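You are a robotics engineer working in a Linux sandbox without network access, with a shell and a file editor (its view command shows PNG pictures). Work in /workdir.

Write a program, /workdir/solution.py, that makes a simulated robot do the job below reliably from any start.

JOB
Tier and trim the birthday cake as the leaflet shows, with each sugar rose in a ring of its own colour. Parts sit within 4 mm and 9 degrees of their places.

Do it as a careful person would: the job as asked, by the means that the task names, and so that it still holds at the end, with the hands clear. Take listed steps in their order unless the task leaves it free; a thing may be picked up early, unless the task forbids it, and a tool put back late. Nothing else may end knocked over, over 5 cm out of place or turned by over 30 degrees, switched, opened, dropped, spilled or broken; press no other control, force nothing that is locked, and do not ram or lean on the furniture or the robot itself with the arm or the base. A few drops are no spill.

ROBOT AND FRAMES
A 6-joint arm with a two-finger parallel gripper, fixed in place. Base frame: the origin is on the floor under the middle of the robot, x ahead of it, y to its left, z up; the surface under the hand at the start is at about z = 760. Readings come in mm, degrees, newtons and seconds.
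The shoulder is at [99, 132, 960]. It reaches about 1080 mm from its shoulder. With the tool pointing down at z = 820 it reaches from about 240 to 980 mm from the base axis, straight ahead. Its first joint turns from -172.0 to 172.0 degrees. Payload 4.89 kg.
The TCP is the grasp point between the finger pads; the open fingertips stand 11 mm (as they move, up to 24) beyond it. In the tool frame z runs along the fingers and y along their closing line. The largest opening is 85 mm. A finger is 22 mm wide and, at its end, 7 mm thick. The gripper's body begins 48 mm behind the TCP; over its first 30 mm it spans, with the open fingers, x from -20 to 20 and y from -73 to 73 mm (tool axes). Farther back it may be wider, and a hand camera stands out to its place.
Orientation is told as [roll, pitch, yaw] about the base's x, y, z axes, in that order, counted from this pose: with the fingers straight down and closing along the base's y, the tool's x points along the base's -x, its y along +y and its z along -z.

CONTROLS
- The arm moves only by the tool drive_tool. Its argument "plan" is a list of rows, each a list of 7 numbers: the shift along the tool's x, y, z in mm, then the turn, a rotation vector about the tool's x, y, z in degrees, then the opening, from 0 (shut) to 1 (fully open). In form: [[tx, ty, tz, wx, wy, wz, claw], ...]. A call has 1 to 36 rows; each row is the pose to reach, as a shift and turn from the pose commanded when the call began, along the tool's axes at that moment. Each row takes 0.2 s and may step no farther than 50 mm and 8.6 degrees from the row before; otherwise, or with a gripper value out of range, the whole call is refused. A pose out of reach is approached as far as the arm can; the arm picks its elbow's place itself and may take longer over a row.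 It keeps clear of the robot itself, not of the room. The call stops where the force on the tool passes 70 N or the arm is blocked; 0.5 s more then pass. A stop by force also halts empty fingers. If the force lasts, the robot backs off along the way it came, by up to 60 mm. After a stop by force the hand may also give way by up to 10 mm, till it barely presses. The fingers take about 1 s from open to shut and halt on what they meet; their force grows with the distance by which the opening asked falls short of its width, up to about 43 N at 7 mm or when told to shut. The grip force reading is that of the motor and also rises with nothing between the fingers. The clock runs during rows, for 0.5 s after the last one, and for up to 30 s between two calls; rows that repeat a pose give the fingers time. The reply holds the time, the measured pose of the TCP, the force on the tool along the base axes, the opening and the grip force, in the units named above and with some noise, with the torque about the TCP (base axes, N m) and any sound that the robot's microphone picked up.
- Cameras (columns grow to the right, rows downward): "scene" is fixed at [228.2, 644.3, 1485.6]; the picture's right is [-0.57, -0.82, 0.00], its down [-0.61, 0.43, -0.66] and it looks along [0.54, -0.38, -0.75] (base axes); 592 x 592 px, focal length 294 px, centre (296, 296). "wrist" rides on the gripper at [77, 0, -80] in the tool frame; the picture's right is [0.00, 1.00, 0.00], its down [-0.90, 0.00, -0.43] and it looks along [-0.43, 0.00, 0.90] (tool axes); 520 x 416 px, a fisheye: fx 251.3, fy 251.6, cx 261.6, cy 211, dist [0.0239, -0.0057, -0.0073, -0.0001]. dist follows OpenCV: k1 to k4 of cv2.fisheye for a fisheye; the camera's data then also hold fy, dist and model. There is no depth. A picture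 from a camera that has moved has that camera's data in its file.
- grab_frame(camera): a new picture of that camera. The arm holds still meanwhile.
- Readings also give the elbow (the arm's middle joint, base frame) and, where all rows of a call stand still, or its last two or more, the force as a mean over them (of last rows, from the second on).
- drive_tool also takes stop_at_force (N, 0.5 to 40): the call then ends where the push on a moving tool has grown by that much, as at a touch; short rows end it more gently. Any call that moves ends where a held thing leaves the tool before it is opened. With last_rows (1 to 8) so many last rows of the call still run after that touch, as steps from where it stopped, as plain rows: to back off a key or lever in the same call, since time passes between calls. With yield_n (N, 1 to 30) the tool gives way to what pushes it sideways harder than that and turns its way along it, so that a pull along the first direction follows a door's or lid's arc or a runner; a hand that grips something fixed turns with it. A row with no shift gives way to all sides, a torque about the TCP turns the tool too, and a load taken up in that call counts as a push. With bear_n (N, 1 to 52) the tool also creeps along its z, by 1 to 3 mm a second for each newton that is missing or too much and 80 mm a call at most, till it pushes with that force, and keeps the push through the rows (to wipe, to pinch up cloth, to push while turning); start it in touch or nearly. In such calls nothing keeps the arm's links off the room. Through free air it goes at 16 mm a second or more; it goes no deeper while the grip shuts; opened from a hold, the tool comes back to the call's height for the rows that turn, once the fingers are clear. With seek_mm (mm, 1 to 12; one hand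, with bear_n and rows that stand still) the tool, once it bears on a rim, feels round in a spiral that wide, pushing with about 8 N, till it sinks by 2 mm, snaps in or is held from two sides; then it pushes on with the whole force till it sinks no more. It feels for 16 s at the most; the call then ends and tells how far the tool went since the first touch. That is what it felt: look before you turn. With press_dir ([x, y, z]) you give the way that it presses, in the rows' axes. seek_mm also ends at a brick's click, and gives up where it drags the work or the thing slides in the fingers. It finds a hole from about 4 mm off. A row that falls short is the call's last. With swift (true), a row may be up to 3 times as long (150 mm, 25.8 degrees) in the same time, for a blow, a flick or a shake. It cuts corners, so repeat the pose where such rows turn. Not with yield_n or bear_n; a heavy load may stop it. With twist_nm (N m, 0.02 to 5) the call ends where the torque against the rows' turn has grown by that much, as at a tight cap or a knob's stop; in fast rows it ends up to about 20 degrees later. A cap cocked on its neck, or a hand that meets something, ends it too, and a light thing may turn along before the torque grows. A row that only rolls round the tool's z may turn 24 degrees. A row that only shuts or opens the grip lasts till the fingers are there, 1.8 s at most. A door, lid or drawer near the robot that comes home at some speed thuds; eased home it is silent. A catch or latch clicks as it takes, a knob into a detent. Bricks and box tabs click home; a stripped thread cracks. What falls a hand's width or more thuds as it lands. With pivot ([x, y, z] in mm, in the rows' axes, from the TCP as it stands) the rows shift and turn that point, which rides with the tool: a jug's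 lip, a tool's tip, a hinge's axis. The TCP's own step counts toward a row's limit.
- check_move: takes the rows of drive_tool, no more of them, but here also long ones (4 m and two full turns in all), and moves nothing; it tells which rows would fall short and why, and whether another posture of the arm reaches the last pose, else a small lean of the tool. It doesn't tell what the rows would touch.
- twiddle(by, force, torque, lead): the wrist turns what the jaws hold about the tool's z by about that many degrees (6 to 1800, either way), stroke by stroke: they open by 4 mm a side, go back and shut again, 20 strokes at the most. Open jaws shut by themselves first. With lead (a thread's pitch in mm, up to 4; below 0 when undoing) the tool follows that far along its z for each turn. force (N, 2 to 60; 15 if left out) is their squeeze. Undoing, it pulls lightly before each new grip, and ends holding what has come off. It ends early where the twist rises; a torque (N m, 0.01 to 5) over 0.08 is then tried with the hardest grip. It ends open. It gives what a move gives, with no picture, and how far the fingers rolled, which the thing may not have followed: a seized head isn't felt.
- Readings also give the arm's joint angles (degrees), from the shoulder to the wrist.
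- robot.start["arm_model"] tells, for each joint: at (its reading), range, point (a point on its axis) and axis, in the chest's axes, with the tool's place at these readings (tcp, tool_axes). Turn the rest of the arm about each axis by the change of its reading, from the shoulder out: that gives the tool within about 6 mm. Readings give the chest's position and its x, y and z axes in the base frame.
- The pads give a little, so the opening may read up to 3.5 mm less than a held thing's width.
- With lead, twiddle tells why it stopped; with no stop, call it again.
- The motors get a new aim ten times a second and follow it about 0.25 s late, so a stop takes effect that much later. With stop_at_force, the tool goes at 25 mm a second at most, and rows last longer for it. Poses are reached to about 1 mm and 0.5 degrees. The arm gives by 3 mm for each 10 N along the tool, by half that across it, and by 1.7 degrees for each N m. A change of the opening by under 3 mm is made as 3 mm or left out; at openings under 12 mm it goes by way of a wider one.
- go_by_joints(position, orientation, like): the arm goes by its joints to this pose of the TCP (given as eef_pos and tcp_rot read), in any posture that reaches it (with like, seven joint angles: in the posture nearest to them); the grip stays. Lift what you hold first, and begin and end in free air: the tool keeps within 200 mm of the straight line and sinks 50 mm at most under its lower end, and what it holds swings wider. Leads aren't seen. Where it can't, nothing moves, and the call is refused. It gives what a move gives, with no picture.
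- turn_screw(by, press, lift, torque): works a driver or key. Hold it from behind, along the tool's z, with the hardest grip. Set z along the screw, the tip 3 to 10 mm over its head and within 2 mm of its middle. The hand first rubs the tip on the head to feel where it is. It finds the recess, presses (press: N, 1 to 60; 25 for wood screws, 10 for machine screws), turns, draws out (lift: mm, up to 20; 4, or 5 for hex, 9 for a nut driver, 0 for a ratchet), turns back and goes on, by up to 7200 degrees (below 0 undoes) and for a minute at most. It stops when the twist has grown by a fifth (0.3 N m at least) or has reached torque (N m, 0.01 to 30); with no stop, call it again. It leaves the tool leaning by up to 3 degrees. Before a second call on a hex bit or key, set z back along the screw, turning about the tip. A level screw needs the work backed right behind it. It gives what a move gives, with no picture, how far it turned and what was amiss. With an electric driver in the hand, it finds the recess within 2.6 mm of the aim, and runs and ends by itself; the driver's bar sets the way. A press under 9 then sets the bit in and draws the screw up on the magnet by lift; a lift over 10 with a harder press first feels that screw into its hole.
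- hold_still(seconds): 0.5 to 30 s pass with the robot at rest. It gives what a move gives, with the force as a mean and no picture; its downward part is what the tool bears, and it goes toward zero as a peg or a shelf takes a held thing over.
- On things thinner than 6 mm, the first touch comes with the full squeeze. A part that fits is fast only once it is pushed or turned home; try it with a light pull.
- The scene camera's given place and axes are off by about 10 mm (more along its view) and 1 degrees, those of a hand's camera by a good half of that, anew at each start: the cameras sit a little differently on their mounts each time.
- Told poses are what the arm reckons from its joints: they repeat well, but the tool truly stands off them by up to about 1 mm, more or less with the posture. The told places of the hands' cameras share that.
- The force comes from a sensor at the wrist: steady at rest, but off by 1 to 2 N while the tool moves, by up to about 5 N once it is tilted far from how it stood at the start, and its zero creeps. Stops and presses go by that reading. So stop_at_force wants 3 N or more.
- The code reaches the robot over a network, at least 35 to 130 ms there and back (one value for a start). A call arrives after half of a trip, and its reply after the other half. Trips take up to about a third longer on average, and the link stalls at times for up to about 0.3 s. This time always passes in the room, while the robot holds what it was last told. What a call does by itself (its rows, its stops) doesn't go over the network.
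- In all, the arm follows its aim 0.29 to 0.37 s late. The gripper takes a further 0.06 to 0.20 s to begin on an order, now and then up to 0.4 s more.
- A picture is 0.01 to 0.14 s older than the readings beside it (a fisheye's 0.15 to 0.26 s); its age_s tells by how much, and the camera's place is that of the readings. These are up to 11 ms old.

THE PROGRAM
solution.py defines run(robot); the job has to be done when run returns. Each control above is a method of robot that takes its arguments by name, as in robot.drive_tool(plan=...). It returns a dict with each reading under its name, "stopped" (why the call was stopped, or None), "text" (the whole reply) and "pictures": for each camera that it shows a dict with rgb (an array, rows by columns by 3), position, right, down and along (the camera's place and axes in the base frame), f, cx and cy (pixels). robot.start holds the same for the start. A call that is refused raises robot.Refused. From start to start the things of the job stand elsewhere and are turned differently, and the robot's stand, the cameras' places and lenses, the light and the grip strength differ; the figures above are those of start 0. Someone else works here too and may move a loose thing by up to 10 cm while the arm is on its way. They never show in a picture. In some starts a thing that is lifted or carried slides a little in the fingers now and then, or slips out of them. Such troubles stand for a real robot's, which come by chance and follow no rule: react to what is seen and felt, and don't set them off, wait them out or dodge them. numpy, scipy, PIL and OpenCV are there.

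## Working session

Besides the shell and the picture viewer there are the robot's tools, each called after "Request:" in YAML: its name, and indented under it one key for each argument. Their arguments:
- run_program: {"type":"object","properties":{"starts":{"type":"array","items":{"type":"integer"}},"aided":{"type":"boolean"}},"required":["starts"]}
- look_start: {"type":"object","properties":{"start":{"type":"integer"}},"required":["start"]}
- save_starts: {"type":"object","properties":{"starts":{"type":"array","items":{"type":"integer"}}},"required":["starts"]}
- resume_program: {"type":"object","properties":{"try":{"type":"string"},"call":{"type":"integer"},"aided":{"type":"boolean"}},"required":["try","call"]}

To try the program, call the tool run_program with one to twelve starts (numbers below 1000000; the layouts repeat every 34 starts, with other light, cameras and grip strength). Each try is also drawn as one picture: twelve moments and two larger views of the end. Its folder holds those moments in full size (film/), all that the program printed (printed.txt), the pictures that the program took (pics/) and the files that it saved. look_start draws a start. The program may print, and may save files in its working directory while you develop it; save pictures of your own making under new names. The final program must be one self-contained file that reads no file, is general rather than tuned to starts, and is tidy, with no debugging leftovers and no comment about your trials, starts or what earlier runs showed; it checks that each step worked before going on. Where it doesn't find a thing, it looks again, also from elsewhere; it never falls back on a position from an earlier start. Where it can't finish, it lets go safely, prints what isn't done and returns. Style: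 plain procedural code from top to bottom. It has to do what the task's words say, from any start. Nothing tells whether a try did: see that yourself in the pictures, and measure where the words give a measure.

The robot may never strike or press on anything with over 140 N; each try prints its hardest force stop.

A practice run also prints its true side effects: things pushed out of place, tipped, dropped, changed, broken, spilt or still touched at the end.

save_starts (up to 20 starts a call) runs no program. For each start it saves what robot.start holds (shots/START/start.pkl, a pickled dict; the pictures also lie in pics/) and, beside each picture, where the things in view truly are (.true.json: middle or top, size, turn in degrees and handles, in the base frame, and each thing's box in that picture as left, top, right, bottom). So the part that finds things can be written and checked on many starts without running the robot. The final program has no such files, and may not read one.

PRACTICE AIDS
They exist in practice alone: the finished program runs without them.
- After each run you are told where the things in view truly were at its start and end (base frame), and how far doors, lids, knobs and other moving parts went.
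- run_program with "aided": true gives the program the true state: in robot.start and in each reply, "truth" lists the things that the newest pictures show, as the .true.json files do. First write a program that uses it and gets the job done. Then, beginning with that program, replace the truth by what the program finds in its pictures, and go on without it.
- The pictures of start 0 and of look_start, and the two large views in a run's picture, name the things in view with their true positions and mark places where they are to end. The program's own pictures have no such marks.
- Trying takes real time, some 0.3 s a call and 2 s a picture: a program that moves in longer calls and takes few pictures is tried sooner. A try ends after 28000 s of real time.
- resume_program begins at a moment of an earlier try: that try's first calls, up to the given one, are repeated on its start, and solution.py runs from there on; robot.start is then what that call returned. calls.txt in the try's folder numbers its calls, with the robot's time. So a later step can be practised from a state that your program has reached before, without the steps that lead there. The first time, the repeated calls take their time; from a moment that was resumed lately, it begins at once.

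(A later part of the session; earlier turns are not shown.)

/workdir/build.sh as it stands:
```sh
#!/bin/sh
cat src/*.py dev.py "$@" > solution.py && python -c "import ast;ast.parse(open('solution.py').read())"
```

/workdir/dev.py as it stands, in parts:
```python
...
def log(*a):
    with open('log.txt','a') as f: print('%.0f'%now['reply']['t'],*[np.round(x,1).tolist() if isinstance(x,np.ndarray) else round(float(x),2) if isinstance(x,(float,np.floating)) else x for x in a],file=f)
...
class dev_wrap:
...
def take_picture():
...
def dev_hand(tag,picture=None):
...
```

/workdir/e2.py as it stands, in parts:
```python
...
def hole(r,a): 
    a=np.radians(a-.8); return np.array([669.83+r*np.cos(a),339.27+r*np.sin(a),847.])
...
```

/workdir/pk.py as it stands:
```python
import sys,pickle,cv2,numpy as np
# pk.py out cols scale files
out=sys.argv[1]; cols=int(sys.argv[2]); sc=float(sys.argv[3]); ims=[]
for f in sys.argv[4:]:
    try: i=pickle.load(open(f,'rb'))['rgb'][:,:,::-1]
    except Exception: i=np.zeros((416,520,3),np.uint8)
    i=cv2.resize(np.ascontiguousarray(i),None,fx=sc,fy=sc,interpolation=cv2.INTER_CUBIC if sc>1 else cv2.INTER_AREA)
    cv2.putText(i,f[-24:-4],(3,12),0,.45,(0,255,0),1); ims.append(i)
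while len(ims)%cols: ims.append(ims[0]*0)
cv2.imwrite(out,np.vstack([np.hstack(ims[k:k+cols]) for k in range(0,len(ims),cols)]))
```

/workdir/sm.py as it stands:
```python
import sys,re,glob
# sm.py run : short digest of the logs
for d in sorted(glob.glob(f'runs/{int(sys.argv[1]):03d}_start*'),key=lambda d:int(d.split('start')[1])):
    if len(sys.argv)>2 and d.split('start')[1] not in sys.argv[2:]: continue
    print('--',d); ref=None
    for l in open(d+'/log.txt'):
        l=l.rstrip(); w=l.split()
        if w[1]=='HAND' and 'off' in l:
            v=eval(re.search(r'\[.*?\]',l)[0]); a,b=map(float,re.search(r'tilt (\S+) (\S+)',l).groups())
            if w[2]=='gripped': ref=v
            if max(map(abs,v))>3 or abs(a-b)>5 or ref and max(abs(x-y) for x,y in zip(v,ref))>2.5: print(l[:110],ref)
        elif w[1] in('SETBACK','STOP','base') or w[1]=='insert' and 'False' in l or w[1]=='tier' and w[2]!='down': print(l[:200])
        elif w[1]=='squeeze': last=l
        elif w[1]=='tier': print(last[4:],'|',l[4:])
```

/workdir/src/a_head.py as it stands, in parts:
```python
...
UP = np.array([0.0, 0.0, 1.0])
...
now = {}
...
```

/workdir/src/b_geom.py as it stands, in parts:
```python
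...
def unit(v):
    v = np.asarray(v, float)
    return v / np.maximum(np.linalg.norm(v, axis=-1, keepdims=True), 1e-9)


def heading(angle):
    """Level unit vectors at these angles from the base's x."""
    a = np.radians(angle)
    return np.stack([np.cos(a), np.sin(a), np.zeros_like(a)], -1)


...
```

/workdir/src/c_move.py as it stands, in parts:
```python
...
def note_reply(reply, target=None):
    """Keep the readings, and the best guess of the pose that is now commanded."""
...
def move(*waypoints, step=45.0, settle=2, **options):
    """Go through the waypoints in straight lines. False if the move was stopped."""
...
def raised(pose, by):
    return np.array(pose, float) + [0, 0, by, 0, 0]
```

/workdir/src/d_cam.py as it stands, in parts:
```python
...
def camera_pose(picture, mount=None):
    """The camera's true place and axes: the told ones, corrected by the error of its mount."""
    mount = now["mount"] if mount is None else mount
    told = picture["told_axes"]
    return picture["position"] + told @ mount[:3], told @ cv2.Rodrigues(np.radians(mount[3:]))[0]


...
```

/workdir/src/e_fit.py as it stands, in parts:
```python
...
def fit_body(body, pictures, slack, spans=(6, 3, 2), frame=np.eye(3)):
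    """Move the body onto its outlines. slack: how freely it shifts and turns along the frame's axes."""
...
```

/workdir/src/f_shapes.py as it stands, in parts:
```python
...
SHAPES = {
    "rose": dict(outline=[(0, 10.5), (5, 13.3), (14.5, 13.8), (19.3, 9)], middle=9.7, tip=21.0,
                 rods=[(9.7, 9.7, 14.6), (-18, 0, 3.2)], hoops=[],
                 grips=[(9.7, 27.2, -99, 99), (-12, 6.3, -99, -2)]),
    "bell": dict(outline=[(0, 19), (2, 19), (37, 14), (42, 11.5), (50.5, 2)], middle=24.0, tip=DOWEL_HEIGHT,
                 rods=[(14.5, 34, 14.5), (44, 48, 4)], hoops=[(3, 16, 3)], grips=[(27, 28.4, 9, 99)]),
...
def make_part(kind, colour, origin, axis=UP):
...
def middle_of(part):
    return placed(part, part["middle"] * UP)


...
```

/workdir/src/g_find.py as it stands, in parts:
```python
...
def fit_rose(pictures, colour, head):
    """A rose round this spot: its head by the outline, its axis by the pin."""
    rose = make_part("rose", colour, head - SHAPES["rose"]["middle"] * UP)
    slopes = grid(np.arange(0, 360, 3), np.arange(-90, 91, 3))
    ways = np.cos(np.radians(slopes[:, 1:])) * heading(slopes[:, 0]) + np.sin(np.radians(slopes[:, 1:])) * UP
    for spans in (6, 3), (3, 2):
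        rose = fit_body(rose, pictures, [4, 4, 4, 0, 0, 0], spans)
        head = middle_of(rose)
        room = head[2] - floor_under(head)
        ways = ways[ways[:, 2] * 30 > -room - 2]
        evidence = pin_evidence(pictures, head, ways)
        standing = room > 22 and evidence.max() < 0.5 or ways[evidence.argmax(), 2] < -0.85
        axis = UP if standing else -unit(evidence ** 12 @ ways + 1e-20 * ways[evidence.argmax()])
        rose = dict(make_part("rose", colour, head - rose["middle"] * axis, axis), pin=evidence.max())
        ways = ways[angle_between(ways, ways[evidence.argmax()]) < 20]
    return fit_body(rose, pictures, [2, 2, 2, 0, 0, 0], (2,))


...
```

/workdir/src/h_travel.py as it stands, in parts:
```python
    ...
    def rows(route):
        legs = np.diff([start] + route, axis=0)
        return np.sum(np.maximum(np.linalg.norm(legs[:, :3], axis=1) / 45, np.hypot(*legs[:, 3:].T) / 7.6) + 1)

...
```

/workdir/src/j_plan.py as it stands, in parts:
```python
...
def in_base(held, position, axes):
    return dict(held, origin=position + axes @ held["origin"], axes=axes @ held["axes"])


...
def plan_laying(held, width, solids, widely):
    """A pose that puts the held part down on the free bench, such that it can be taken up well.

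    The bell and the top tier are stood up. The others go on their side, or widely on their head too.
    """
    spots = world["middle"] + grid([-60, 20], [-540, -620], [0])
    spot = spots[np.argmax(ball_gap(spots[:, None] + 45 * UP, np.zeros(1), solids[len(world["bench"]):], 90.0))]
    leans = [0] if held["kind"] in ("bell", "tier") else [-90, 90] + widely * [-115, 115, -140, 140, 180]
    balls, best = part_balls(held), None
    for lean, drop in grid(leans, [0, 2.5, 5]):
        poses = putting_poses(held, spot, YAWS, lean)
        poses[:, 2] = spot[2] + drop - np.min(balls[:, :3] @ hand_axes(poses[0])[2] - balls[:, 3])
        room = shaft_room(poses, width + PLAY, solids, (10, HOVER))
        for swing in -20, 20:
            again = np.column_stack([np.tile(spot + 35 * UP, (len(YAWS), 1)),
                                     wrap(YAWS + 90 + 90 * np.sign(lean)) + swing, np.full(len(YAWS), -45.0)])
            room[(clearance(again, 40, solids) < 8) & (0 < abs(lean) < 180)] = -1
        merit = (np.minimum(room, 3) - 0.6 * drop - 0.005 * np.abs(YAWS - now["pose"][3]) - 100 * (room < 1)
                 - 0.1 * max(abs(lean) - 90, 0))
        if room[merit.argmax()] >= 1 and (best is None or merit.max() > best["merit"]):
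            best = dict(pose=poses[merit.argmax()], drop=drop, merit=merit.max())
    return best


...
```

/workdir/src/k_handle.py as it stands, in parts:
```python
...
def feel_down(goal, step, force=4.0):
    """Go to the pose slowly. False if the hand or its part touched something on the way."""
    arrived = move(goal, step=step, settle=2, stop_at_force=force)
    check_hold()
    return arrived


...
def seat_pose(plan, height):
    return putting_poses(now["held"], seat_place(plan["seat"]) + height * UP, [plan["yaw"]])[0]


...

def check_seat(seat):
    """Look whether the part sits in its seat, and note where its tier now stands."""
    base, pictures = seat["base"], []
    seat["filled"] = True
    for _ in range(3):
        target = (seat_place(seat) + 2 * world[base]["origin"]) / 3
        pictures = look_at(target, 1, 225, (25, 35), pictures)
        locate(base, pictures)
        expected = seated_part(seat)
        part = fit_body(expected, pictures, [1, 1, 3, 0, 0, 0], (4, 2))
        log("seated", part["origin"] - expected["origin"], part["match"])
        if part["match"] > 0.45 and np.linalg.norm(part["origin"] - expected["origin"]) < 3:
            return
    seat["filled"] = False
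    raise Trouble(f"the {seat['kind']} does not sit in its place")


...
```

```bash
cd /workdir && python sm.py 18 47 54 56 42 40 | cut -c1-170 | head -70; cat y8.py
```

```text
-- runs/018_start40
115 HAND gripped rose tool off [0.3, 0.3, 0.5] tilt 95.45 88 w 26.4 18.7 [0.3, 0.3, 0.5]
118 HAND lifted rose tool off [-0.1, 0.3, 0.7] tilt 95.86 89 w 26.4 18.7 [0.3, 0.3, 0.5]
124 HAND over rose tool off [0.4, 0.0, 0.3] tilt 0.27 7 w 26.4 18.5 [0.3, 0.3, 0.5]
squeeze 12.8 [4.4, 4.4, 3.9] 14.4 | tier down True 1.29
655 tier [-0.4, 0.1, -0.9] 0.99 0.2
-- runs/018_start42
322 HAND lifted rose tool off [0.5, 0.6, -3.3] tilt 0.0 0 w 26.4 12.5 [0.2, -0.1, 0.3]
325 HAND over rose tool off [-0.2, 0.5, -5.5] tilt 0.32 0 w 26.4 12.5 [0.2, -0.1, 0.3]
squeeze 11.7 [5.2, 4.3, 5.0] 14.4 | tier down True 1.14
676 tier [-0.2, 0.2, -1.1] 0.99 0.15
-- runs/018_start47
127 HAND over rose tool off [3.4, -0.5, 0.4] tilt 0.34 4 w 26.4 26.2 [1.5, 0.9, 1.4]
133 insert 0 False 8.64 [-0.2, 1.1, 0.6]
134 insert 0 False 8.44 [2.2, 0.3, -0.1]
135 insert 0 False 8.44 [-0.2, 0.3, -0.2]
253 HAND over rose tool off [0.4, 0.4, -3.8] tilt 0.28 0 w 26.4 25.2 [1.3, 0.6, 0.4]
289 STOP call 145 stopped in row 13: the held thing left the tool; the commanded pose is now the measured one [526.5, -159.4, 820.9]
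293 SETBACK a move ended early (stopped in row 13: the held thing left the tool; the commanded pose is now the measured one)
398 insert 0 False 11.61 [-0.5, 0.5, -0.2]
451 HAND over rose tool off [4.4, 0.1, 0.4] tilt 0.33 2 w 26.4 22.3 [1.2, 1.0, 1.0]
458 insert 0 False 6.28 [-0.8, -1.5, -0.1]
squeeze 12.8 [4.9, 4.8, 4.4] 14.4 | tier down True 1.42
696 tier [0.1, 0.4, -0.8] 0.99 0.19
-- runs/018_start54
650 HAND over tier tool off [1.2, -0.4, 5.7] tilt 0.14 1 w 13.7 5.9 [1.0, -0.6, -1.0]
squeeze 12.4 [6.1, 6.1, 5.8] 14.0 | tier down False 6.92
667 tier [-0.4, 0.2, -0.8] 0.99 0.39
-- runs/018_start56
squeeze 13.0 [4.9, 4.2, 4.6] 14.4 | tier down True 1.19
667 tier [0.2, 0.2, -0.9] 0.99 0.22
exec(open('y7.py').read().split("if __name__")[0])
def infit(p,ss,variant):
    h=p['held']; b=in_base(h,*p['hand'])
    if h['kind']=='pillar': b['pieces']=b['pieces'][1:] if variant else b['pieces']
    if h['kind']=='candle' and variant: b['pieces']=[('blue',lathe(SHAPES['candle']['outline'][:3]))]
    sight=unit(middle_of(b)-camera_pose(p)[0]); y=p['hand'][1][:,1]; F=np.column_stack([np.cross(y,sight),y,sight])
    fits=[fit_body(dict(b,origin=b['origin']+o*F[:,0]),[p],[3,.5,ss,0,0,0],(5,3,2),F) for o in (0,-4,4)]
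    f=max(fits,key=lambda f:f['match']-.01*np.linalg.norm(f['origin']-b['origin']))
    return (f['origin']-b['origin'])@F,f['match'],p['hand'][1].T@F
C=carries(18)
for ss,variant in (.1,0),(.1,1):
  E={}
  for c in C:
    P=[(t,use(c['run'],c['s'],k),v,k) for t,k,v in c['pics']]; kind=P[0][1]['held']['kind']
    if kind=='tier' or variant and kind in('rose','bell'): continue
    d0,m0,F=infit(P[0][1],ss,variant)
    for t,p,v,k in P[1:]:
        if t!='over': continue
        d,m,F=infit(p,ss,variant)
        if v is None or P[0][2] is None: tv=np.zeros(3); v=tv
        else: tv=v-P[0][2]
        E.setdefault(kind,[]).append([(d-d0-tv@F)[0],(d-v@F)[0],m,m0])
  for k,v in E.items(): print(variant,k,len(v),'mean',np.mean(v,0),'sd',np.std(v,0),'max',np.abs(v).max(0)[:2],'minmatch',np.min(v,0)[2:])
```

```bash
cd /workdir && cat > e7.py <<'E'


_rng=np.random.default_rng(1)
_insert=insert
def insert(plan):
    a=_rng.uniform(0,360); d=_rng.uniform(5,9)*heading(a)[[0,2,1]]
    now['held']['origin']=now['held']['origin']+d
    log('PERTURB',now['held']['kind'],now['axes']@d@heading(plan['yaw']),(now['axes']@d)[2])
    move(seat_pose(plan,SHAPES[now['held']['kind']]['tip']+25))
    return _insert(plan)
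E
./build.sh e7.py
```

```text
(no output)
```

Request:
run_program:
  starts: [12,3]
  aided: true

```text
start 12: the program ran to its end; ended at 582 s after 295 calls; force stops 0; side effects: none; picture: runs/020_start12/film.png
truly, at the start (base frame, mm): bottom cake tier middle [741.0, 266.0, 803.0], turned -91.0 degrees; sugar rose middle [642.0, 58.0, 789.0], turned -91.0 degrees; sugar rose middle [870.0, -27.0, 777.0], turned 111.0 degrees; sugar rose middle [869.0, 35.0, 784.0], turned -130.0 degrees; sugar rose middle [776.0, -100.0, 784.0], turned -131.0 degrees; sugar rose middle [578.0, -120.0, 780.0], turned -108.0 degrees; sugar rose middle [697.0, 58.0, 789.0], turned -91.0 degrees; sugar rose middle [695.0, -50.0, 789.0], turned -91.0 degrees; cake pillar middle [841.0, 639.0, 819.0], turned -91.0 degrees; cake pillar middle [840.0, 583.0, 819.0], turned -91.0 degrees; cake pillar middle [839.0, 527.0, 819.0], turned -91.0 degrees; cake pillar middle [839.0, 471.0, 819.0], turned -91.0 degrees; top cake tier middle [699.0, 536.0, 812.0], turned -91.0 degrees; cake bell middle [764.0, -24.0, 789.0], turned -91.0 degrees; cake candle middle [832.0, 56.0, 807.0], turned -91.0 degrees; cake candle middle [831.0, 2.0, 807.0], turned -91.0 degrees
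truly, at the end (base frame, mm): bottom cake tier middle [742.0, 266.0, 803.0], turned -91.0 degrees; sugar rose middle [678.0, 206.0, 846.0], turned 154.0 degrees; sugar rose middle [880.0, 389.0, 780.0], turned 38.0 degrees; sugar rose middle [805.0, 330.0, 846.0], turned -136.0 degrees; sugar rose middle [776.0, -100.0, 784.0], turned -131.0 degrees; sugar rose middle [578.0, -120.0, 780.0], turned -108.0 degrees; sugar rose middle [697.0, 58.0, 789.0], turned -91.0 degrees; sugar rose middle [695.0, -50.0, 789.0], turned -91.0 degrees; cake pillar middle [841.0, 639.0, 819.0], turned -91.0 degrees; cake pillar middle [840.0, 583.0, 819.0], turned -91.0 degrees; cake pillar middle [839.0, 527.0, 819.0], turned -91.0 degrees; cake pillar middle [839.0, 471.0, 819.0], turned -91.0 degrees; top cake tier middle [699.0, 536.0, 812.0], turned -91.0 degrees; cake bell middle [764.0, -24.0, 789.0], turned -91.0 degrees; cake candle middle [832.0, 56.0, 807.0], turned -91.0 degrees; cake candle middle [831.0, 2.0, 807.0], turned -91.0 degrees
Setback: the rose does not sit in its place.
Setback: the rose does not sit in its place.
Setback: no more rose is to be seen.
Setback: no more rose is to be seen.
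Setback: no more rose is to be seen.
Setback: no more rose is to be seen.
Setback: no more rose is to be seen.
Setback: no more rose is to be seen.
Setback: no more rose is to be seen.
Setback: no more rose is to be seen.
Setback: no more rose is to be seen.
Setback: no more rose is to be seen.
Setback: no more rose is to be seen.
Setback: no more rose is to be seen.
Setback: no more rose is to be seen.
Setback: no more rose is to be seen.
Setback: no more rose is to be seen.
Stopped: the rose could not be put in its place.
Not done: pink roses, yellow roses, pillars, top tier, bell, candles.

start 3: the program ran to its end; ended at 605 s after 303 calls; force stops 0; side effects: none; picture: runs/020_start3/film.png
truly, at the start (base frame, mm): bottom cake tier middle [670.0, 195.0, 803.0], turned -91.0 degrees; sugar rose middle [573.0, -12.0, 789.0], turned -91.0 degrees; sugar rose middle [533.0, -146.0, 777.0], turned -88.0 degrees; sugar rose middle [627.0, -66.0, 789.0], turned -91.0 degrees; sugar rose middle [817.0, -157.0, 780.0], turned -155.0 degrees; sugar rose middle [524.0, -61.0, 780.0], turned -119.0 degrees; sugar rose middle [667.0, -181.0, 784.0], turned 156.0 degrees; sugar rose middle [628.0, -12.0, 789.0], turned -91.0 degrees; sugar rose middle [866.0, -110.0, 780.0], turned -62.0 degrees; cake pillar middle [770.0, 569.0, 819.0], turned -91.0 degrees; cake pillar middle [769.0, 513.0, 819.0], turned -91.0 degrees; cake pillar middle [768.0, 457.0, 819.0], turned -91.0 degrees; cake pillar middle [766.0, 401.0, 819.0], turned -91.0 degrees; top cake tier middle [628.0, 467.0, 812.0], turned -91.0 degrees; cake bell middle [716.0, -143.0, 789.0], turned 58.0 degrees; cake candle middle [763.0, -14.0, 807.0], turned -91.0 degrees
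truly, at the end (base frame, mm): bottom cake tier middle [671.0, 196.0, 803.0], turned -91.0 degrees; sugar rose middle [609.0, 261.0, 846.0], turned -88.0 degrees; sugar rose middle [804.0, 260.0, 780.0], turned -57.0 degrees; sugar rose middle [735.0, 260.0, 846.0], turned -79.0 degrees; sugar rose middle [606.0, 134.0, 846.0], turned -112.0 degrees; sugar rose middle [524.0, -61.0, 780.0], turned -119.0 degrees; sugar rose middle [667.0, -181.0, 784.0], turned 156.0 degrees; sugar rose middle [628.0, -12.0, 789.0], turned -91.0 degrees; sugar rose middle [866.0, -110.0, 780.0], turned -62.0 degrees; cake pillar middle [770.0, 569.0, 819.0], turned -91.0 degrees; cake pillar middle [769.0, 513.0, 819.0], turned -91.0 degrees; cake pillar middle [768.0, 457.0, 819.0], turned -91.0 degrees; cake pillar middle [766.0, 401.0, 819.0], turned -91.0 degrees; top cake tier middle [628.0, 467.0, 812.0], turned -91.0 degrees; cake bell middle [716.0, -143.0, 789.0], turned 58.0 degrees; cake candle middle [763.0, -14.0, 807.0], turned -91.0 degrees
Setback: the rose does not sit in its place.
Setback: the rose has been moved.
Setback: no more rose is to be seen.
Setback: no more rose is to be seen.
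Setback: no more rose is to be seen.
Setback: no more rose is to be seen.
Setback: no more rose is to be seen.
Setback: no more rose is to be seen.
Setback: no more rose is to be seen.
Setback: no more rose is to be seen.
Setback: no more rose is to be seen.
Setback: no more rose is to be seen.
Setback: no more rose is to be seen.
Setback: no more rose is to be seen.
Setback: no more rose is to be seen.
Stopped: the rose could not be put in its place.
Not done: pink roses, yellow roses, pillars, top tier, bell, candles.
```

```bash
cd /workdir && for s in 12 3; do grep -A12 PERTURB runs/020_start$s/log.txt | grep "PERTURB\|insert\|seated\|SETBACK\|HAND over\| seat " | cut -c1-120; echo; done
```

```text
128 PERTURB rose 7.71 4.25
136 insert 0 False 4.3 [-0.2, -0.4, 2.3]
143 seated [-0.9, -0.0, -1.8] 0.9
170 PERTURB rose -5.43 -6.92
179 insert 0 True 2.83 [-1.3, -0.2, 6.4]
185 seated [0.3, -1.4, 2.4] 0.31
189 seated [0.1, -1.7, 2.0] 0.37
194 seated [0.2, -1.4, 2.5] 0.36
194 SETBACK the rose does not sit in its place
220 PERTURB rose 2.55 -6.19
229 insert 0 False 4.13 [-0.0, -0.3, 3.5]
234 seated [0.3, 0.1, 1.0] 0.25
239 seated [0.6, -0.8, 1.4] 0.27
242 seated [-1.1, -0.6, 3.4] 0.23
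242 SETBACK the rose does not sit in its place
270 PERTURB rose -3.12 5.86
276 insert 0 False 16.39 [-0.1, 0.1, 0.3]
282 insert 3 False 12.49 [-2.8, 0.4, 1.1]
284 insert 3 False 7.19 [-2.8, 0.2, 0.4]
286 insert 3 False 6.49 [-1.2, -0.4, 3.6]
287 insert 3 False 6.39 [2.9, -0.2, 0.0]
293 seated [-0.1, -0.3, -1.2] 0.89

125 PERTURB rose 7.71 4.25
134 insert 0 True 3.35 [0.1, -0.0, 2.1]
140 seated [0.1, 0.0, 0.6] 0.25
144 seated [-0.1, -0.8, 1.3] 0.27
152 seated [-0.1, -0.7, 1.4] 0.26
152 SETBACK the rose does not sit in its place
191 PERTURB rose -5.39 -6.95
200 insert 0 False -0.05 [-0.7, 0.3, 4.9]
206 seated [0.1, 0.6, -1.0] 0.9
231 PERTURB rose 2.54 -6.19
238 insert 0 False 7.59 [1.0, 0.3, -1.0]
240 insert 0 False 7.29 [2.5, 1.4, -0.7]
243 insert 0 True 2.29 [3.9, -0.1, 1.2]
249 seated [0.3, 0.3, -0.9] 0.88
328 PERTURB rose -5.83 3.17
333 insert 0 False 23.32 [0.1, -0.0, 0.1]
340 insert 3 False 10.82 [0.0, -2.2, -0.0]
341 insert 3 False 10.12 [-0.3, -0.6, -0.3]
347 seated [-0.7, -0.1, -1.3] 0.87
364 SETBACK no more rose is to be seen
```

```bash
cd /workdir && awk '{print}' runs/020_start3/calls.txt | sed -n 55,70p | cut -c1-100; grep -B8 -A3 -m1 PERTURB runs/020_start3/log.txt | cut -c1-200;  grep -B8 PERTURB runs/020_start12/log.txt | grep "HAND over\|==" | cut -c1-200
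```

```text
55 115.8 s drive_tool
56 115.8 s grab_frame
57 118.8 s drive_tool
58 118.8 s grab_frame
59 125.4 s drive_tool
60 125.4 s grab_frame
61 126.8 s drive_tool
62 133.8 s drive_tool
63 135.3 s drive_tool
64 137.7 s drive_tool
65 140.1 s drive_tool
66 140.1 s grab_frame
67 144.3 s drive_tool
68 144.4 s grab_frame
69 149.7 s drive_tool
70 151.8 s drive_tool
116 grip 26.4 24.8 [0.3, 0.2, 0.0]
116   pic 23 [635.0, -344.0, 785.0, 1.0, -65.0]
116 HAND gripped rose tool off [-0.1, 1.1, -0.4] tilt 89.46 88 w 26.4 24.8
119   pic 24 [634.0, -344.0, 836.0, 1.0, -65.0]
119 HAND lifted rose tool off [-0.6, 1.1, -0.9] tilt 89.86 89 w 26.4 24.3
119 seat [723.2, 258.4, 871.9, 0.0, 24.8] 3.5
125   pic 25 [723.0, 258.0, 920.0, 0.0, 25.0]
125 HAND over rose tool off [-0.2, 1.7, 0.2] tilt 0.52 1 w 26.4 24.5
125 PERTURB rose 7.71 4.25
134 insert 0 True 3.35 [0.1, -0.0, 2.1]
140   pic 26 [666.0, 217.0, 988.0, -0.0, 23.0]
140 locate cake [0.6, 0.3, 0.0] 0.93
128 HAND over rose tool off [-0.2, -0.2, 0.8] tilt 0.48 8 w 26.4 17.5
170 HAND over rose tool off [0.2, -0.6, 0.3] tilt 0.28 1 w 26.4 17.0
220 HAND over rose tool off [0.5, -0.0, 0.4] tilt 0.22 1 w 26.4 17.9
270 HAND over rose tool off [0.6, -0.6, 0.9] tilt 0.14 0 w 26.7 17.8
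```

```bash
cd /workdir && cat > e8.py <<'E'


def run(robot):
    now.update(robot=dev_wrap(robot), opening=19.2, held=None, mount=np.zeros(6), shoulder=np.array([60,0,960.]))
    note_reply(robot.start)
    p=now['pose'].copy(); f0=now['force'].copy(); log(p)
    for dz in 15,22,26,28,30,32,34,36,38,41,44:
        move(raised(p,-dz),step=1.3 if dz>15 else 4)
        take_picture()
        t=min([t for t in now['truth'] if 'rose' in t['name']],key=lambda t:np.linalg.norm(t['centre']-now['position']))
        log('DZ',dz,now['position'],now['force']-f0,t['centre'],t['tilt'],now['width'],now['reply']['gripper_force'])
E
./build.sh e8.py
```

```text
(no output)
```

Request:
resume_program:
  try: "020_start3"
  call: 61
  aided: true

```text
start 3: the program ran to its end; ended at 148 s after 22 calls; force stops 0; side effects: tc pink1 is still touched; picture: runs/021_start3/film.png
truly, at the start (base frame, mm): bottom cake tier middle [670.0, 195.0, 803.0], turned -91.0 degrees; sugar rose middle [573.0, -12.0, 789.0], turned -91.0 degrees; sugar rose middle [533.0, -146.0, 777.0], turned -88.0 degrees; sugar rose middle [627.0, -66.0, 789.0], turned -91.0 degrees; sugar rose middle [817.0, -157.0, 780.0], turned -155.0 degrees; sugar rose middle [524.0, -61.0, 780.0], turned -119.0 degrees; sugar rose middle [667.0, -181.0, 784.0], turned 156.0 degrees; sugar rose middle [628.0, -12.0, 789.0], turned -91.0 degrees; sugar rose middle [866.0, -110.0, 780.0], turned -62.0 degrees; cake pillar middle [770.0, 569.0, 819.0], turned -91.0 degrees; cake pillar middle [769.0, 513.0, 819.0], turned -91.0 degrees; cake pillar middle [768.0, 457.0, 819.0], turned -91.0 degrees; cake pillar middle [766.0, 401.0, 819.0], turned -91.0 degrees; top cake tier middle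 [628.0, 467.0, 812.0], turned -91.0 degrees; cake bell middle [716.0, -143.0, 789.0], turned 58.0 degrees; cake candle middle [763.0, -14.0, 807.0], turned -91.0 degrees
truly, at the end (base frame, mm): bottom cake tier middle [673.0, 196.0, 802.0], turned -91.0 degrees; sugar rose middle [723.0, 261.0, 861.0], turned -51.0 degrees; sugar rose middle [817.0, -157.0, 780.0], turned -155.0 degrees; sugar rose middle [524.0, -61.0, 780.0], turned -119.0 degrees; sugar rose middle [866.0, -110.0, 780.0], turned -62.0 degrees; cake pillar middle [770.0, 569.0, 819.0], turned -91.0 degrees; cake pillar middle [769.0, 513.0, 819.0], turned -91.0 degrees; cake pillar middle [768.0, 457.0, 819.0], turned -91.0 degrees; cake pillar middle [766.0, 401.0, 819.0], turned -91.0 degrees; top cake tier middle [628.0, 467.0, 812.0], turned -91.0 degrees; cake bell middle [716.0, -143.0, 789.0], turned 58.0 degrees; cake candle middle [763.0, -14.0, 807.0], turned -91.0 degrees; cake candle middle [762.0, -68.0, 807.0], turned -91.0 degrees; cake candle middle [762.0, -122.0, 807.0], turned -91.0 degrees; cake candle middle [761.0, -176.0, 807.0], turned -91.0 degrees; cake leaflet middle [940.0, 193.0, 893.0], turned -91.0 degrees
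```

```bash
cd /workdir && d=$(ls -d runs/* | tail -1); echo $d; grep DZ $d/log.txt; python pk.py v/d.png 4 0.8 $d/p00[2468].pkl $d/p009.pkl $d/p01*.pkl
```

```text
runs/021_start3
129 DZ 15 [715.1, 258.7, 898.5] [-0.1, 0.4, 0.1] [727.0, 260.0, 873.0] 1 26.4 24.3
132 DZ 22 [714.9, 258.9, 891.6] [-0.1, 0.3, 1.4] [727.0, 260.0, 867.0] 0 26.4 24.6
134 DZ 26 [714.8, 258.7, 887.0] [0.3, 0.2, 1.8] [726.0, 260.0, 866.0] 4 26.4 24.0
136 DZ 28 [715.4, 259.3, 885.4] [-0.1, 0.1, 1.9] [726.0, 261.0, 866.0] 8 26.4 23.4
138 DZ 30 [714.5, 258.4, 883.4] [0.2, 0.4, 1.5] [724.0, 260.0, 866.0] 12 25.9 23.0
139 DZ 32 [715.1, 258.7, 881.3] [-0.6, 0.1, 2.2] [725.0, 260.0, 865.0] 16 25.9 23.2
141 DZ 34 [715.1, 258.7, 879.1] [-0.2, 0.4, 1.8] [724.0, 260.0, 865.0] 21 25.9 22.5
142 DZ 36 [715.1, 258.7, 877.3] [-0.1, 0.3, 1.6] [724.0, 260.0, 864.0] 26 25.9 22.4
144 DZ 38 [714.9, 258.6, 875.0] [-0.3, 0.1, 1.6] [723.0, 260.0, 864.0] 30 25.9 22.2
146 DZ 41 [714.8, 258.6, 872.2] [-0.1, 0.2, 1.3] [723.0, 260.0, 863.0] 38 25.9 22.3
148 DZ 44 [714.9, 259.4, 870.1] [-1.6, 0.2, 4.4] [723.0, 261.0, 861.0] 38 25.9 22.0
```

```bash
cd /workdir && cat runs/01[3489]_start*/log.txt runs/020*/log.txt | python -c "
import sys,re
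last=None; rows=[]
for l in sys.stdin:
    if ' == rose' in l: last=l
    if 'HAND gripped rose tool' in l:
        a,b=map(float,re.search(r'tilt (\S+) (\S+)',l).groups())
        if b>5: rows.append((b,round(a-b),last.split('[')[1].split(']')[0].split(',')[1], last.split()[-1][0]))
rows.sort()
print(' '.join('%d:%d%s%s'%(b,e,'*' if float(y)<-500 else '',d if d=='T' else '') for b,e,y,d in rows))
"
```

```text
65:-2 65:1*T 88:-4*T 88:-1 88:0 88:1 88:1*T 88:2*T 88:3 88:3*T 88:3*T 88:4 88:4T 88:4*T 88:4*T 88:4*T 88:4*T 88:4*T 88:5*T 88:7*T 88:7*T 89:5*T 95:0 95:2T 140:-2 140:1 140:1 140:2 140:3 140:3 179:1 179:1 180:0
```

```bash
cd /workdir && python - <<'E'
p='src/k_handle.py'; s=open(p).read()
a=s.index('def insert(plan):'); b=s.index('def check_seat(seat):')
s=s[:a]+'''def note_slide():
    """Correct the held part's place in the hand, as far as the camera shows it. Returns how far it had slid."""
    if now["held"]["kind"] == "pillar":
        return 0.0
    picture = take_picture()
    dev_hand("slide", picture)
    part, side = in_base(now["held"], *picture["hand"]), now["axes"][:, 1]
    sight = unit(middle_of(part) - camera_pose(picture)[0])
    frame = np.column_stack([np.cross(side, sight), side, sight])
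    fits = [fit_body(dict(part, origin=part["origin"] + start * frame[:, 0]), [picture], [3, 0.5, 0.1, 0, 0, 0],
                     (5, 3, 2), frame) for start in (0, -4, 4, -8, 8)]
    fit = max(fits, key=lambda fit: fit["match"] - 0.01 * np.linalg.norm(fit["origin"] - part["origin"]))
    slide = (fit["origin"] - part["origin"]) @ frame[:, 0]
    log("slide", slide, fit["match"])
    if abs(slide) < 1.5 or fit["match"] < 0.3:
        return 0.0
    now["held"]["origin"] = now["held"]["origin"] + slide * frame[:, 0] @ now["axes"]
    return abs(slide)


def feel_into_seat(plan, shift):
    """Lower the held part in short steps. False if it comes down beside its hole.

    A part gives way in the fingers to very little force, so the push is read at rest after each step.
    """
    tip = SHAPES[now["held"]["kind"]]["tip"]
    entered, level, rubs = 0.55 * tip, tip + 8, 0
    feel_down(seat_pose(plan, level + 3) + shift, 4.5)
    resting = now["force"]
    while True:
        arrived = feel_down(seat_pose(plan, level) + shift, 1.3, 3.5)
        height, push = now["position"][2] - seat_pose(plan, 0)[2], now["force"] - resting
        sideways, pressed = np.hypot(*push[:2]), push[2] > 0.9 or not arrived
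        log("insert", shift[:2], arrived, height, push)
        if arrived and level <= plan["drop"]:
            return True
        if pressed and (sideways < 0.9 or rubs > 5):
            return height < entered
        if sideways > 0.9:
            shift, rubs = shift + [*(0.7 * unit(push[:2])), 0, 0, 0], rubs + 1
        if not pressed:
            level = max(level - (2.5 if level > entered else 7), plan["drop"])


def insert(plan):
    """Bring the held part into its seat, trying to both sides of it if need be. False if it finds no way in."""
    tip = SHAPES[now["held"]["kind"]]["tip"]
    for offset in 0, 3.5, -3.5, 7, -7:
        note_slide()
        entered = feel_into_seat(plan, np.array([*(offset * heading(plan["yaw"])), 0, 0]))
        if entered and note_slide() < 5:
            return True
        move(raised(now["pose"], seat_pose(plan, tip + 14)[2] - now["position"][2]), step=5.0)
    return False


'''+s[b:]
open(p,'w').write(s)
p='src/g_find.py'; s=open(p).read()
s=s.replace('''        rose = dict(make_part("rose", colour, head - rose["middle"] * axis, axis), pin''','''        if abs(axis[2]) < 0.14:     # on its side a rose rests nearly level
            axis = unit(axis * [1, 1, 0.33] + 0.023 * UP)
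        rose = dict(make_part("rose", colour, head - rose["middle"] * axis, axis), pin''')
open(p,'w').write(s)
E
cat > e7.py <<'E'


_rng=np.random.default_rng(1)
_insert=insert
def insert(plan):
    a=_rng.uniform(0,360); d=_rng.uniform(5,8)*heading(a)[[0,2,1]]
    now['held']['origin']=now['held']['origin']+d
    log('PERTURB',now['held']['kind'],now['axes']@d@heading(plan['yaw']),(now['axes']@d)[2],now['pose'][4])
    return _insert(plan)
E
./build.sh e7.py
```

```text
(no output)
```

Request:
run_program:
  starts: [12,3]
  aided: true

```text
start 12: the program ran to its end; ended at 1125 s after 672 calls; force stops 0; side effects: tc candle1 is still touched; picture: runs/022_start12/film.png
truly, at the start (base frame, mm): bottom cake tier middle [741.0, 266.0, 803.0], turned -91.0 degrees; sugar rose middle [642.0, 58.0, 789.0], turned -91.0 degrees; sugar rose middle [870.0, -27.0, 777.0], turned 111.0 degrees; sugar rose middle [869.0, 35.0, 784.0], turned -130.0 degrees; sugar rose middle [776.0, -100.0, 784.0], turned -131.0 degrees; sugar rose middle [578.0, -120.0, 780.0], turned -108.0 degrees; sugar rose middle [697.0, 58.0, 789.0], turned -91.0 degrees; sugar rose middle [695.0, -50.0, 789.0], turned -91.0 degrees; cake pillar middle [841.0, 639.0, 819.0], turned -91.0 degrees; cake pillar middle [840.0, 583.0, 819.0], turned -91.0 degrees; cake pillar middle [839.0, 527.0, 819.0], turned -91.0 degrees; cake pillar middle [839.0, 471.0, 819.0], turned -91.0 degrees; top cake tier middle [699.0, 536.0, 812.0], turned -91.0 degrees; cake bell middle [764.0, -24.0, 789.0], turned -91.0 degrees; cake candle middle [832.0, 56.0, 807.0], turned -91.0 degrees; cake candle middle [831.0, 2.0, 807.0], turned -91.0 degrees
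truly, at the end (base frame, mm): bottom cake tier middle [741.0, 266.0, 803.0], turned -91.0 degrees; sugar rose middle [680.0, 332.0, 846.0], turned -104.0 degrees; sugar rose middle [678.0, 205.0, 846.0], turned 164.0 degrees; sugar rose middle [806.0, 330.0, 846.0], turned 60.0 degrees; sugar rose middle [804.0, 204.0, 846.0], turned -134.0 degrees; sugar rose middle [743.0, 357.0, 846.0], turned -130.0 degrees; sugar rose middle [831.0, 267.0, 846.0], turned -113.0 degrees; sugar rose middle [652.0, 269.0, 846.0], turned -91.0 degrees; sugar rose middle [741.0, 178.0, 846.0], turned -90.0 degrees; cake pillar middle [710.0, 300.0, 849.0], turned -91.0 degrees; cake pillar middle [709.0, 235.0, 849.0], turned -90.0 degrees; top cake tier middle [742.0, 268.0, 940.0], turned -90.0 degrees; cake bell middle [743.0, 269.0, 981.0], turned -90.0 degrees; cake candle middle [832.0, 56.0, 807.0], turned -91.0 degrees; cake candle middle [721.0, 291.0, 1062.0], turned -79.0 degrees; cake candle middle [830.0, -52.0, 807.0], turned -91.0 degrees
Setback: the candle does not go into its seat.
Setback: there is no place to put the candle down.
Setback: there is no place to put the candle down.
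Setback: there is no place to put the candle down.
Setback: there is no place to put the candle down.
Setback: there is no place to put the candle down.
Setback: there is no place to put the candle down.
Setback: there is no place to put the candle down.
Setback: there is no place to put the candle down.
Setback: there is no place to put the candle down.
Setback: there is no place to put the candle down.
Setback: there is no place to put the candle down.
Setback: there is no place to put the candle down.
Setback: there is no place to put the candle down.
Setback: there is no place to put the candle down.
Setback: there is no place to put the candle down.
Setback: there is no place to put the candle down.
Setback: there is no place to put the candle down.
Setback: there is no place to put the candle down.
Setback: there is no place to put the candle down.
Stopped: the candle could not be put in its place.
Not done: candles.

start 3: the program ran to its end; ended at 875 s after 496 calls; force stops 0; side effects: none; picture: runs/022_start3/film.png
truly, at the start (base frame, mm): bottom cake tier middle [670.0, 195.0, 803.0], turned -91.0 degrees; sugar rose middle [573.0, -12.0, 789.0], turned -91.0 degrees; sugar rose middle [533.0, -146.0, 777.0], turned -88.0 degrees; sugar rose middle [627.0, -66.0, 789.0], turned -91.0 degrees; sugar rose middle [817.0, -157.0, 780.0], turned -155.0 degrees; sugar rose middle [524.0, -61.0, 780.0], turned -119.0 degrees; sugar rose middle [667.0, -181.0, 784.0], turned 156.0 degrees; sugar rose middle [628.0, -12.0, 789.0], turned -91.0 degrees; sugar rose middle [866.0, -110.0, 780.0], turned -62.0 degrees; cake pillar middle [770.0, 569.0, 819.0], turned -91.0 degrees; cake pillar middle [769.0, 513.0, 819.0], turned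 -91.0 degrees; cake pillar middle [768.0, 457.0, 819.0], turned -91.0 degrees; cake pillar middle [766.0, 401.0, 819.0], turned -91.0 degrees; top cake tier middle [628.0, 467.0, 812.0], turned -91.0 degrees; cake bell middle [716.0, -143.0, 789.0], turned 58.0 degrees; cake candle middle [763.0, -14.0, 807.0], turned -91.0 degrees
truly, at the end (base frame, mm): bottom cake tier middle [670.0, 196.0, 803.0], turned -91.0 degrees; sugar rose middle [606.0, 134.0, 846.0], turned -96.0 degrees; sugar rose middle [736.0, 261.0, 846.0], turned -45.0 degrees; sugar rose middle [734.0, 134.0, 846.0], turned -90.0 degrees; sugar rose middle [608.0, 261.0, 846.0], turned -162.0 degrees; sugar rose middle [672.0, 287.0, 846.0], turned -118.0 degrees; sugar rose middle [637.0, 197.0, 867.0], turned 20.0 degrees; sugar rose middle [581.0, 199.0, 846.0], turned -89.0 degrees; sugar rose middle [760.0, 196.0, 846.0], turned -63.0 degrees; cake pillar middle [770.0, 569.0, 819.0], turned -91.0 degrees; cake pillar middle [769.0, 513.0, 819.0], turned -91.0 degrees; cake pillar middle [768.0, 457.0, 819.0], turned -91.0 degrees; cake pillar middle [766.0, 401.0, 819.0], turned -91.0 degrees; top cake tier middle [628.0, 467.0, 812.0], turned -91.0 degrees; cake bell middle [717.0, -143.0, 789.0], turned 58.0 degrees; cake candle middle [763.0, -14.0, 807.0], turned -91.0 degrees
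Setback: the rose does not sit in its place.
Setback: no more rose is to be seen.
Setback: no more rose is to be seen.
Setback: no more rose is to be seen.
Setback: no more rose is to be seen.
Setback: no more rose is to be seen.
Setback: no more rose is to be seen.
Setback: no more rose is to be seen.
Setback: no more rose is to be seen.
Setback: no more rose is to be seen.
Setback: no more rose is to be seen.
Setback: no more rose is to be seen.
Setback: no more rose is to be seen.
Setback: no more rose is to be seen.
Setback: no more rose is to be seen.
Setback: no more rose is to be seen.
Setback: no more rose is to be seen.
Stopped: the rose could not be put in its place.
Not done: yellow roses, pillars, top tier, bell, candles.
```

```bash
cd /workdir && cat > si.py <<'E'
import sys,re,glob
# si.py run : one line for each insertion
for d in sorted(glob.glob(f'runs/{int(sys.argv[1]):03d}_start*'),key=lambda d:int(d.split('start')[1])):
    if len(sys.argv)>2 and d.split('start')[1] not in sys.argv[2:]: continue
    print('--',d); out=''; quiet=[]
    for l in open(d+'/log.txt'):
        w=l.split()
        if w[1]=='PERTURB': out+='\n'+w[0]+' '+' '.join(w[2:])+':'
        elif w[1]=='slide': out+=' S%.0f'%float(w[2])+('(%s)'%w[3] if float(w[3])<.4 else '')
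        elif w[1]=='HAND' and w[2]=='slide' and 'tilt' in l:
            t=float(re.search(r'tilt \S+ (\S+)',l)[1]); out+=' t%d'%t if t>3 else ''
        elif w[1]=='insert':
            sh,f=[eval(x) for x in re.findall(r'\[.*?\]',l)]; h=float(w[5]); side=(f[0]**2+f[1]**2)**.5
            if w[4]=='False' or f[2]>.9 or side>.9: out+=' %s%.0f(%.1f,%.1f)'%('!' if w[4]=='False' else '',h,side,f[2])
            else: quiet.append(f)
        elif w[1]=='seated' : out+=' ok' if float(w[-1])>.45 else ' BAD'
        elif w[1]=='SETBACK': out+=' <'+' '.join(w[2:])+'>'
    import numpy as np
    print(out, np.std(quiet,0).round(2))
E
python si.py 22
```

```text
-- runs/022_start3

123 rose 6.91 3.73 24.1: S6 17(0.2,1.4) S-1 11(1.1,0.0) S-1 ok
192 rose -4.82 -6.19 0.2: S-8 S0 ok
245 rose 2.38 -5.8 -0.0: S-1 11(1.8,0.9) 11(0.9,0.2) !6(0.6,-0.4) S2(0.33) ok
296 rose -2.91 5.51 -0.1: S1 19(1.7,0.4) 16(1.1,0.1) 14(1.0,0.2) 5(0.4,1.7) S1 ok
350 rose 4.84 1.56 -0.0: S5 S-0 ok
407 rose -0.18 6.61 0.3: S4 24(0.6,1.9) S0 24(0.4,1.4) S-0 4(1.0,3.5) S-0 ok
483 rose 3.53 -6.47 -0.1: S-1 13(1.2,5.4) 11(0.9,6.6) 11(0.4,4.6) t7 S-4(0.39) BAD BAD BAD <the rose does not sit in its place>
548 rose 2.07 -6.02 -0.2: S-2 15(0.7,2.7) S-0(0.38) S4 ok <no more rose is to be seen> <no more rose is to be seen> <no more rose is to be seen> <no more rose is to be seen> <no more rose is to be seen> <no more rose is to be seen> <no more rose is to be seen> <no more rose is to be seen> <no more rose is to be seen> <no more rose is to be seen> <no more rose is to be seen> <no more rose is to be seen> <no more rose is to be seen> <no more rose is to be seen> <no more rose is to be seen> <no more rose is to be seen> [0.21 0.18 0.33]
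-- runs/022_start12

128 rose 6.88 3.79 24.6: S3 17(0.1,1.7) S-1 !12(3.0,2.7) t4 S-2 ok
197 rose -4.85 -6.17 -0.1: S-8 13(1.0,0.2) 12(1.4,-0.1) S0 ok
251 rose 2.4 -5.79 0.2: S-1 !7(0.1,-0.5) S-3(0.36) ok
300 rose -2.94 5.49 0.2: S1 23(0.9,1.1) 20(1.3,0.4) !6(0.4,0.1) S2 ok
353 rose 4.84 1.57 0.1: S3 11(1.4,-0.2) S-1(0.36) ok
405 rose -0.15 6.61 -0.0: S4 22(1.0,0.8) 16(1.8,-0.3) 14(2.3,1.0) 11(1.8,0.2) !4(0.6,2.3) S0 ok
458 rose 3.56 -6.45 0.2: S-0 13(0.9,4.4) 12(0.4,3.0) S-2 !7(0.5,0.1) S-2(0.33) ok
524 rose 2.11 -6.0 0.2: S-2 15(0.9,3.5) S-0 S-1 ok
596 pillar -2.28 -5.78 20.2: 37(1.5,1.2) 29(1.3,0.1) ok
665 pillar 1.31 -5.64 29.8: 27(1.0,-0.2) ok
734 pillar -2.01 5.48 20.0: !13(0.4,0.2) ok
804 pillar 7.68 2.01 20.0: 50(0.3,3.5) !49(0.2,0.4) 50(0.4,1.6) 40(1.4,0.1) ok
968 bell -6.95 1.78 -0.6: S-4(0.35) 31(1.2,-0.3) !2(0.4,0.3) S0(0.37) ok
1027 candle 4.79 3.33 20.0: S5 8(1.0,0.3) S-10 S11 11(1.1,0.9) S-9 S9 !14(0.2,2.0) S0 14(0.1,1.8) S-1 <the candle does not go into its seat> <there is no place to put the candle down> <there is no place to put the candle down> <there is no place to put the candle down> <there is no place to put the candle down> <there is no place to put the candle down> <there is no place to put the candle down> <there is no place to put the candle down> <there is no place to put the candle down> <there is no place to put the candle down> <there is no place to put the candle down> <there is no place to put the candle down> <there is no place to put the candle down> <there is no place to put the candle down> <there is no place to put the candle down> <there is no place to put the candle down> <there is no place to put the candle down> <there is no place to put the candle down> <there is no place to put the candle down> <there is no place to put the candle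 down> [0.22 0.22 0.2 ]
```

```bash
cd /workdir && python - <<'E'
p='src/k_handle.py'; s=open(p).read()
s=s.replace("entered, level, rubs = 0.55 * tip, tip + 8, 0","entered, level, rubs = 0.4 * tip, tip + 8, 0")
s=s.replace("if pressed and (sideways < 0.9 or rubs > 5):","if pressed and (sideways < max(0.9, 0.4 * push[2]) or rubs > 6):")
s=s.replace("(2.5 if level > entered else 7)","(2.5 if level > tip - 14 else 7)")
s=s.replace('if entered and note_slide() < 5:','if entered and (now["held"]["kind"] != "rose" or note_slide() < 5):')
open(p,'w').write(s)
p='src/j_plan.py'; s=open(p).read()
s=s.replace("widely * [-115, 115, -140, 140, 180]","widely * [-70, 70, -50, 50, -115, 115, -140, 140, 180]")
s=s.replace("- 0.1 * max(abs(lean) - 90, 0))","- 0.1 * abs(abs(lean) - 90))")
open(p,'w').write(s)
E
python z1.py candle; mv v/d.png v/d1.png;  python z1.py bell; python - <<'E'
import cv2,numpy as np
a=cv2.imread('/workdir/v/d1.png')[:843]; b=cv2.imread('/workdir/v/d.png')
cv2.imwrite('/workdir/v/d.png',cv2.resize(np.vstack([a,b]),None,fx=.8,fy=.8,interpolation=cv2.INTER_AREA))
E
```

```text
14 86 [60.3, -90.7, 291.6] [139. -60.   8.] 92 [15.0, 14.0, 78.0]
14 95 [70.0, -310.0, 192.8] [139. -60.   8.] 92 [15.0, 14.0, 78.0]
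14 104 [39.6, -196.0, 290.9] [139. -60.   8.] 92 [15.0, 14.0, 78.0]
14 113 [67.2, -176.7, 285.3] [139. -60.   8.] 92 [15.0, 14.0, 78.0]
16 candle [37.2, -7.5, 292.0] none
16 candle [34.2, -189.2, 291.9] none
16 103 [-23.6, -42.0, 290.6] [ -1. -78.  93.] 92 [15.0, 14.0, 78.0]
16 112 [50.6, -121.7, 291.4] [ -1. -78.  93.] 92 [15.0, 14.0, 78.0]
17 86 [42.0, -16.8, 291.4] [84. -9. 92.] 92 [15.0, 14.0, 78.0]
17 95 [57.0, -270.6, 231.2] [84. -9. 92.] 92 [15.0, 14.0, 78.0]
17 104 [-30.5, -32.2, 290.9] [84. -9. 92.] 92 [15.0, 14.0, 78.0]
17 113 [68.4, -183.2, 265.3] [84. -9. 92.] 92 [15.0, 14.0, 78.0]
19 91 [77.8, -164.1, 209.7] [  31. -131.    6.] 92 [15.0, 14.0, 78.0]
19 100 [-2.8, -58.7, 291.0] [  31. -131.    6.] 92 [15.0, 14.0, 78.0]
19 109 [54.5, -197.6, 249.6] [  31. -131.    6.] 92 [15.0, 14.0, 78.0]
19 118 [77.1, -259.1, 208.5] [  31. -131.    6.] 92 [15.0, 14.0, 78.0]
23 81 [68.4, -125.6, 277.4] [ 113. -129.    7.] 92 [15.0, 14.0, 78.0]
23 90 [57.0, -264.8, 235.8] [ 113. -129.    7.] 92 [15.0, 14.0, 78.0]
23 99 [6.2, -103.0, 291.2] [ 113. -129.    7.] 92 [15.0, 14.0, 78.0]
23 108 [83.0, -282.0, 175.9] [ 113. -129.    7.] 92 [15.0, 14.0, 78.0]
{'name': 'cake candle', 'centre': [783.0, 68.0, 767.0], 'size': [15.0, 14.0, 78.0], 'yaw': 59.0, 'tilt': 92, 'foot_top_z': [756.0, 777.0]}
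14 77 [22.6, -137.0, 286.7] [  54. -206.   20.] 97 [38.0, 38.0, 51.0]
16 bell [18.6, -219.4, 209.5] none
17 77 [4.9, -68.7, 286.2] [  4. -68. 111.] 0 [38.0, 38.0, 51.0]
19 82 [112.6, -182.9, 250.1] [ 145. -144.   15.] 98 [38.0, 38.0, 51.0]
23 72 [2.2, -47.0, 286.9] [  2. -47. 112.] 0 [38.0, 38.0, 51.0]
{'name': 'cake bell', 'centre': [672.0, 150.0, 872.0], 'size': [38.0, 38.0, 51.0], 'yaw': -85.0, 'tilt': 0, 'foot_top_z': [847.0, 898.0]}
```

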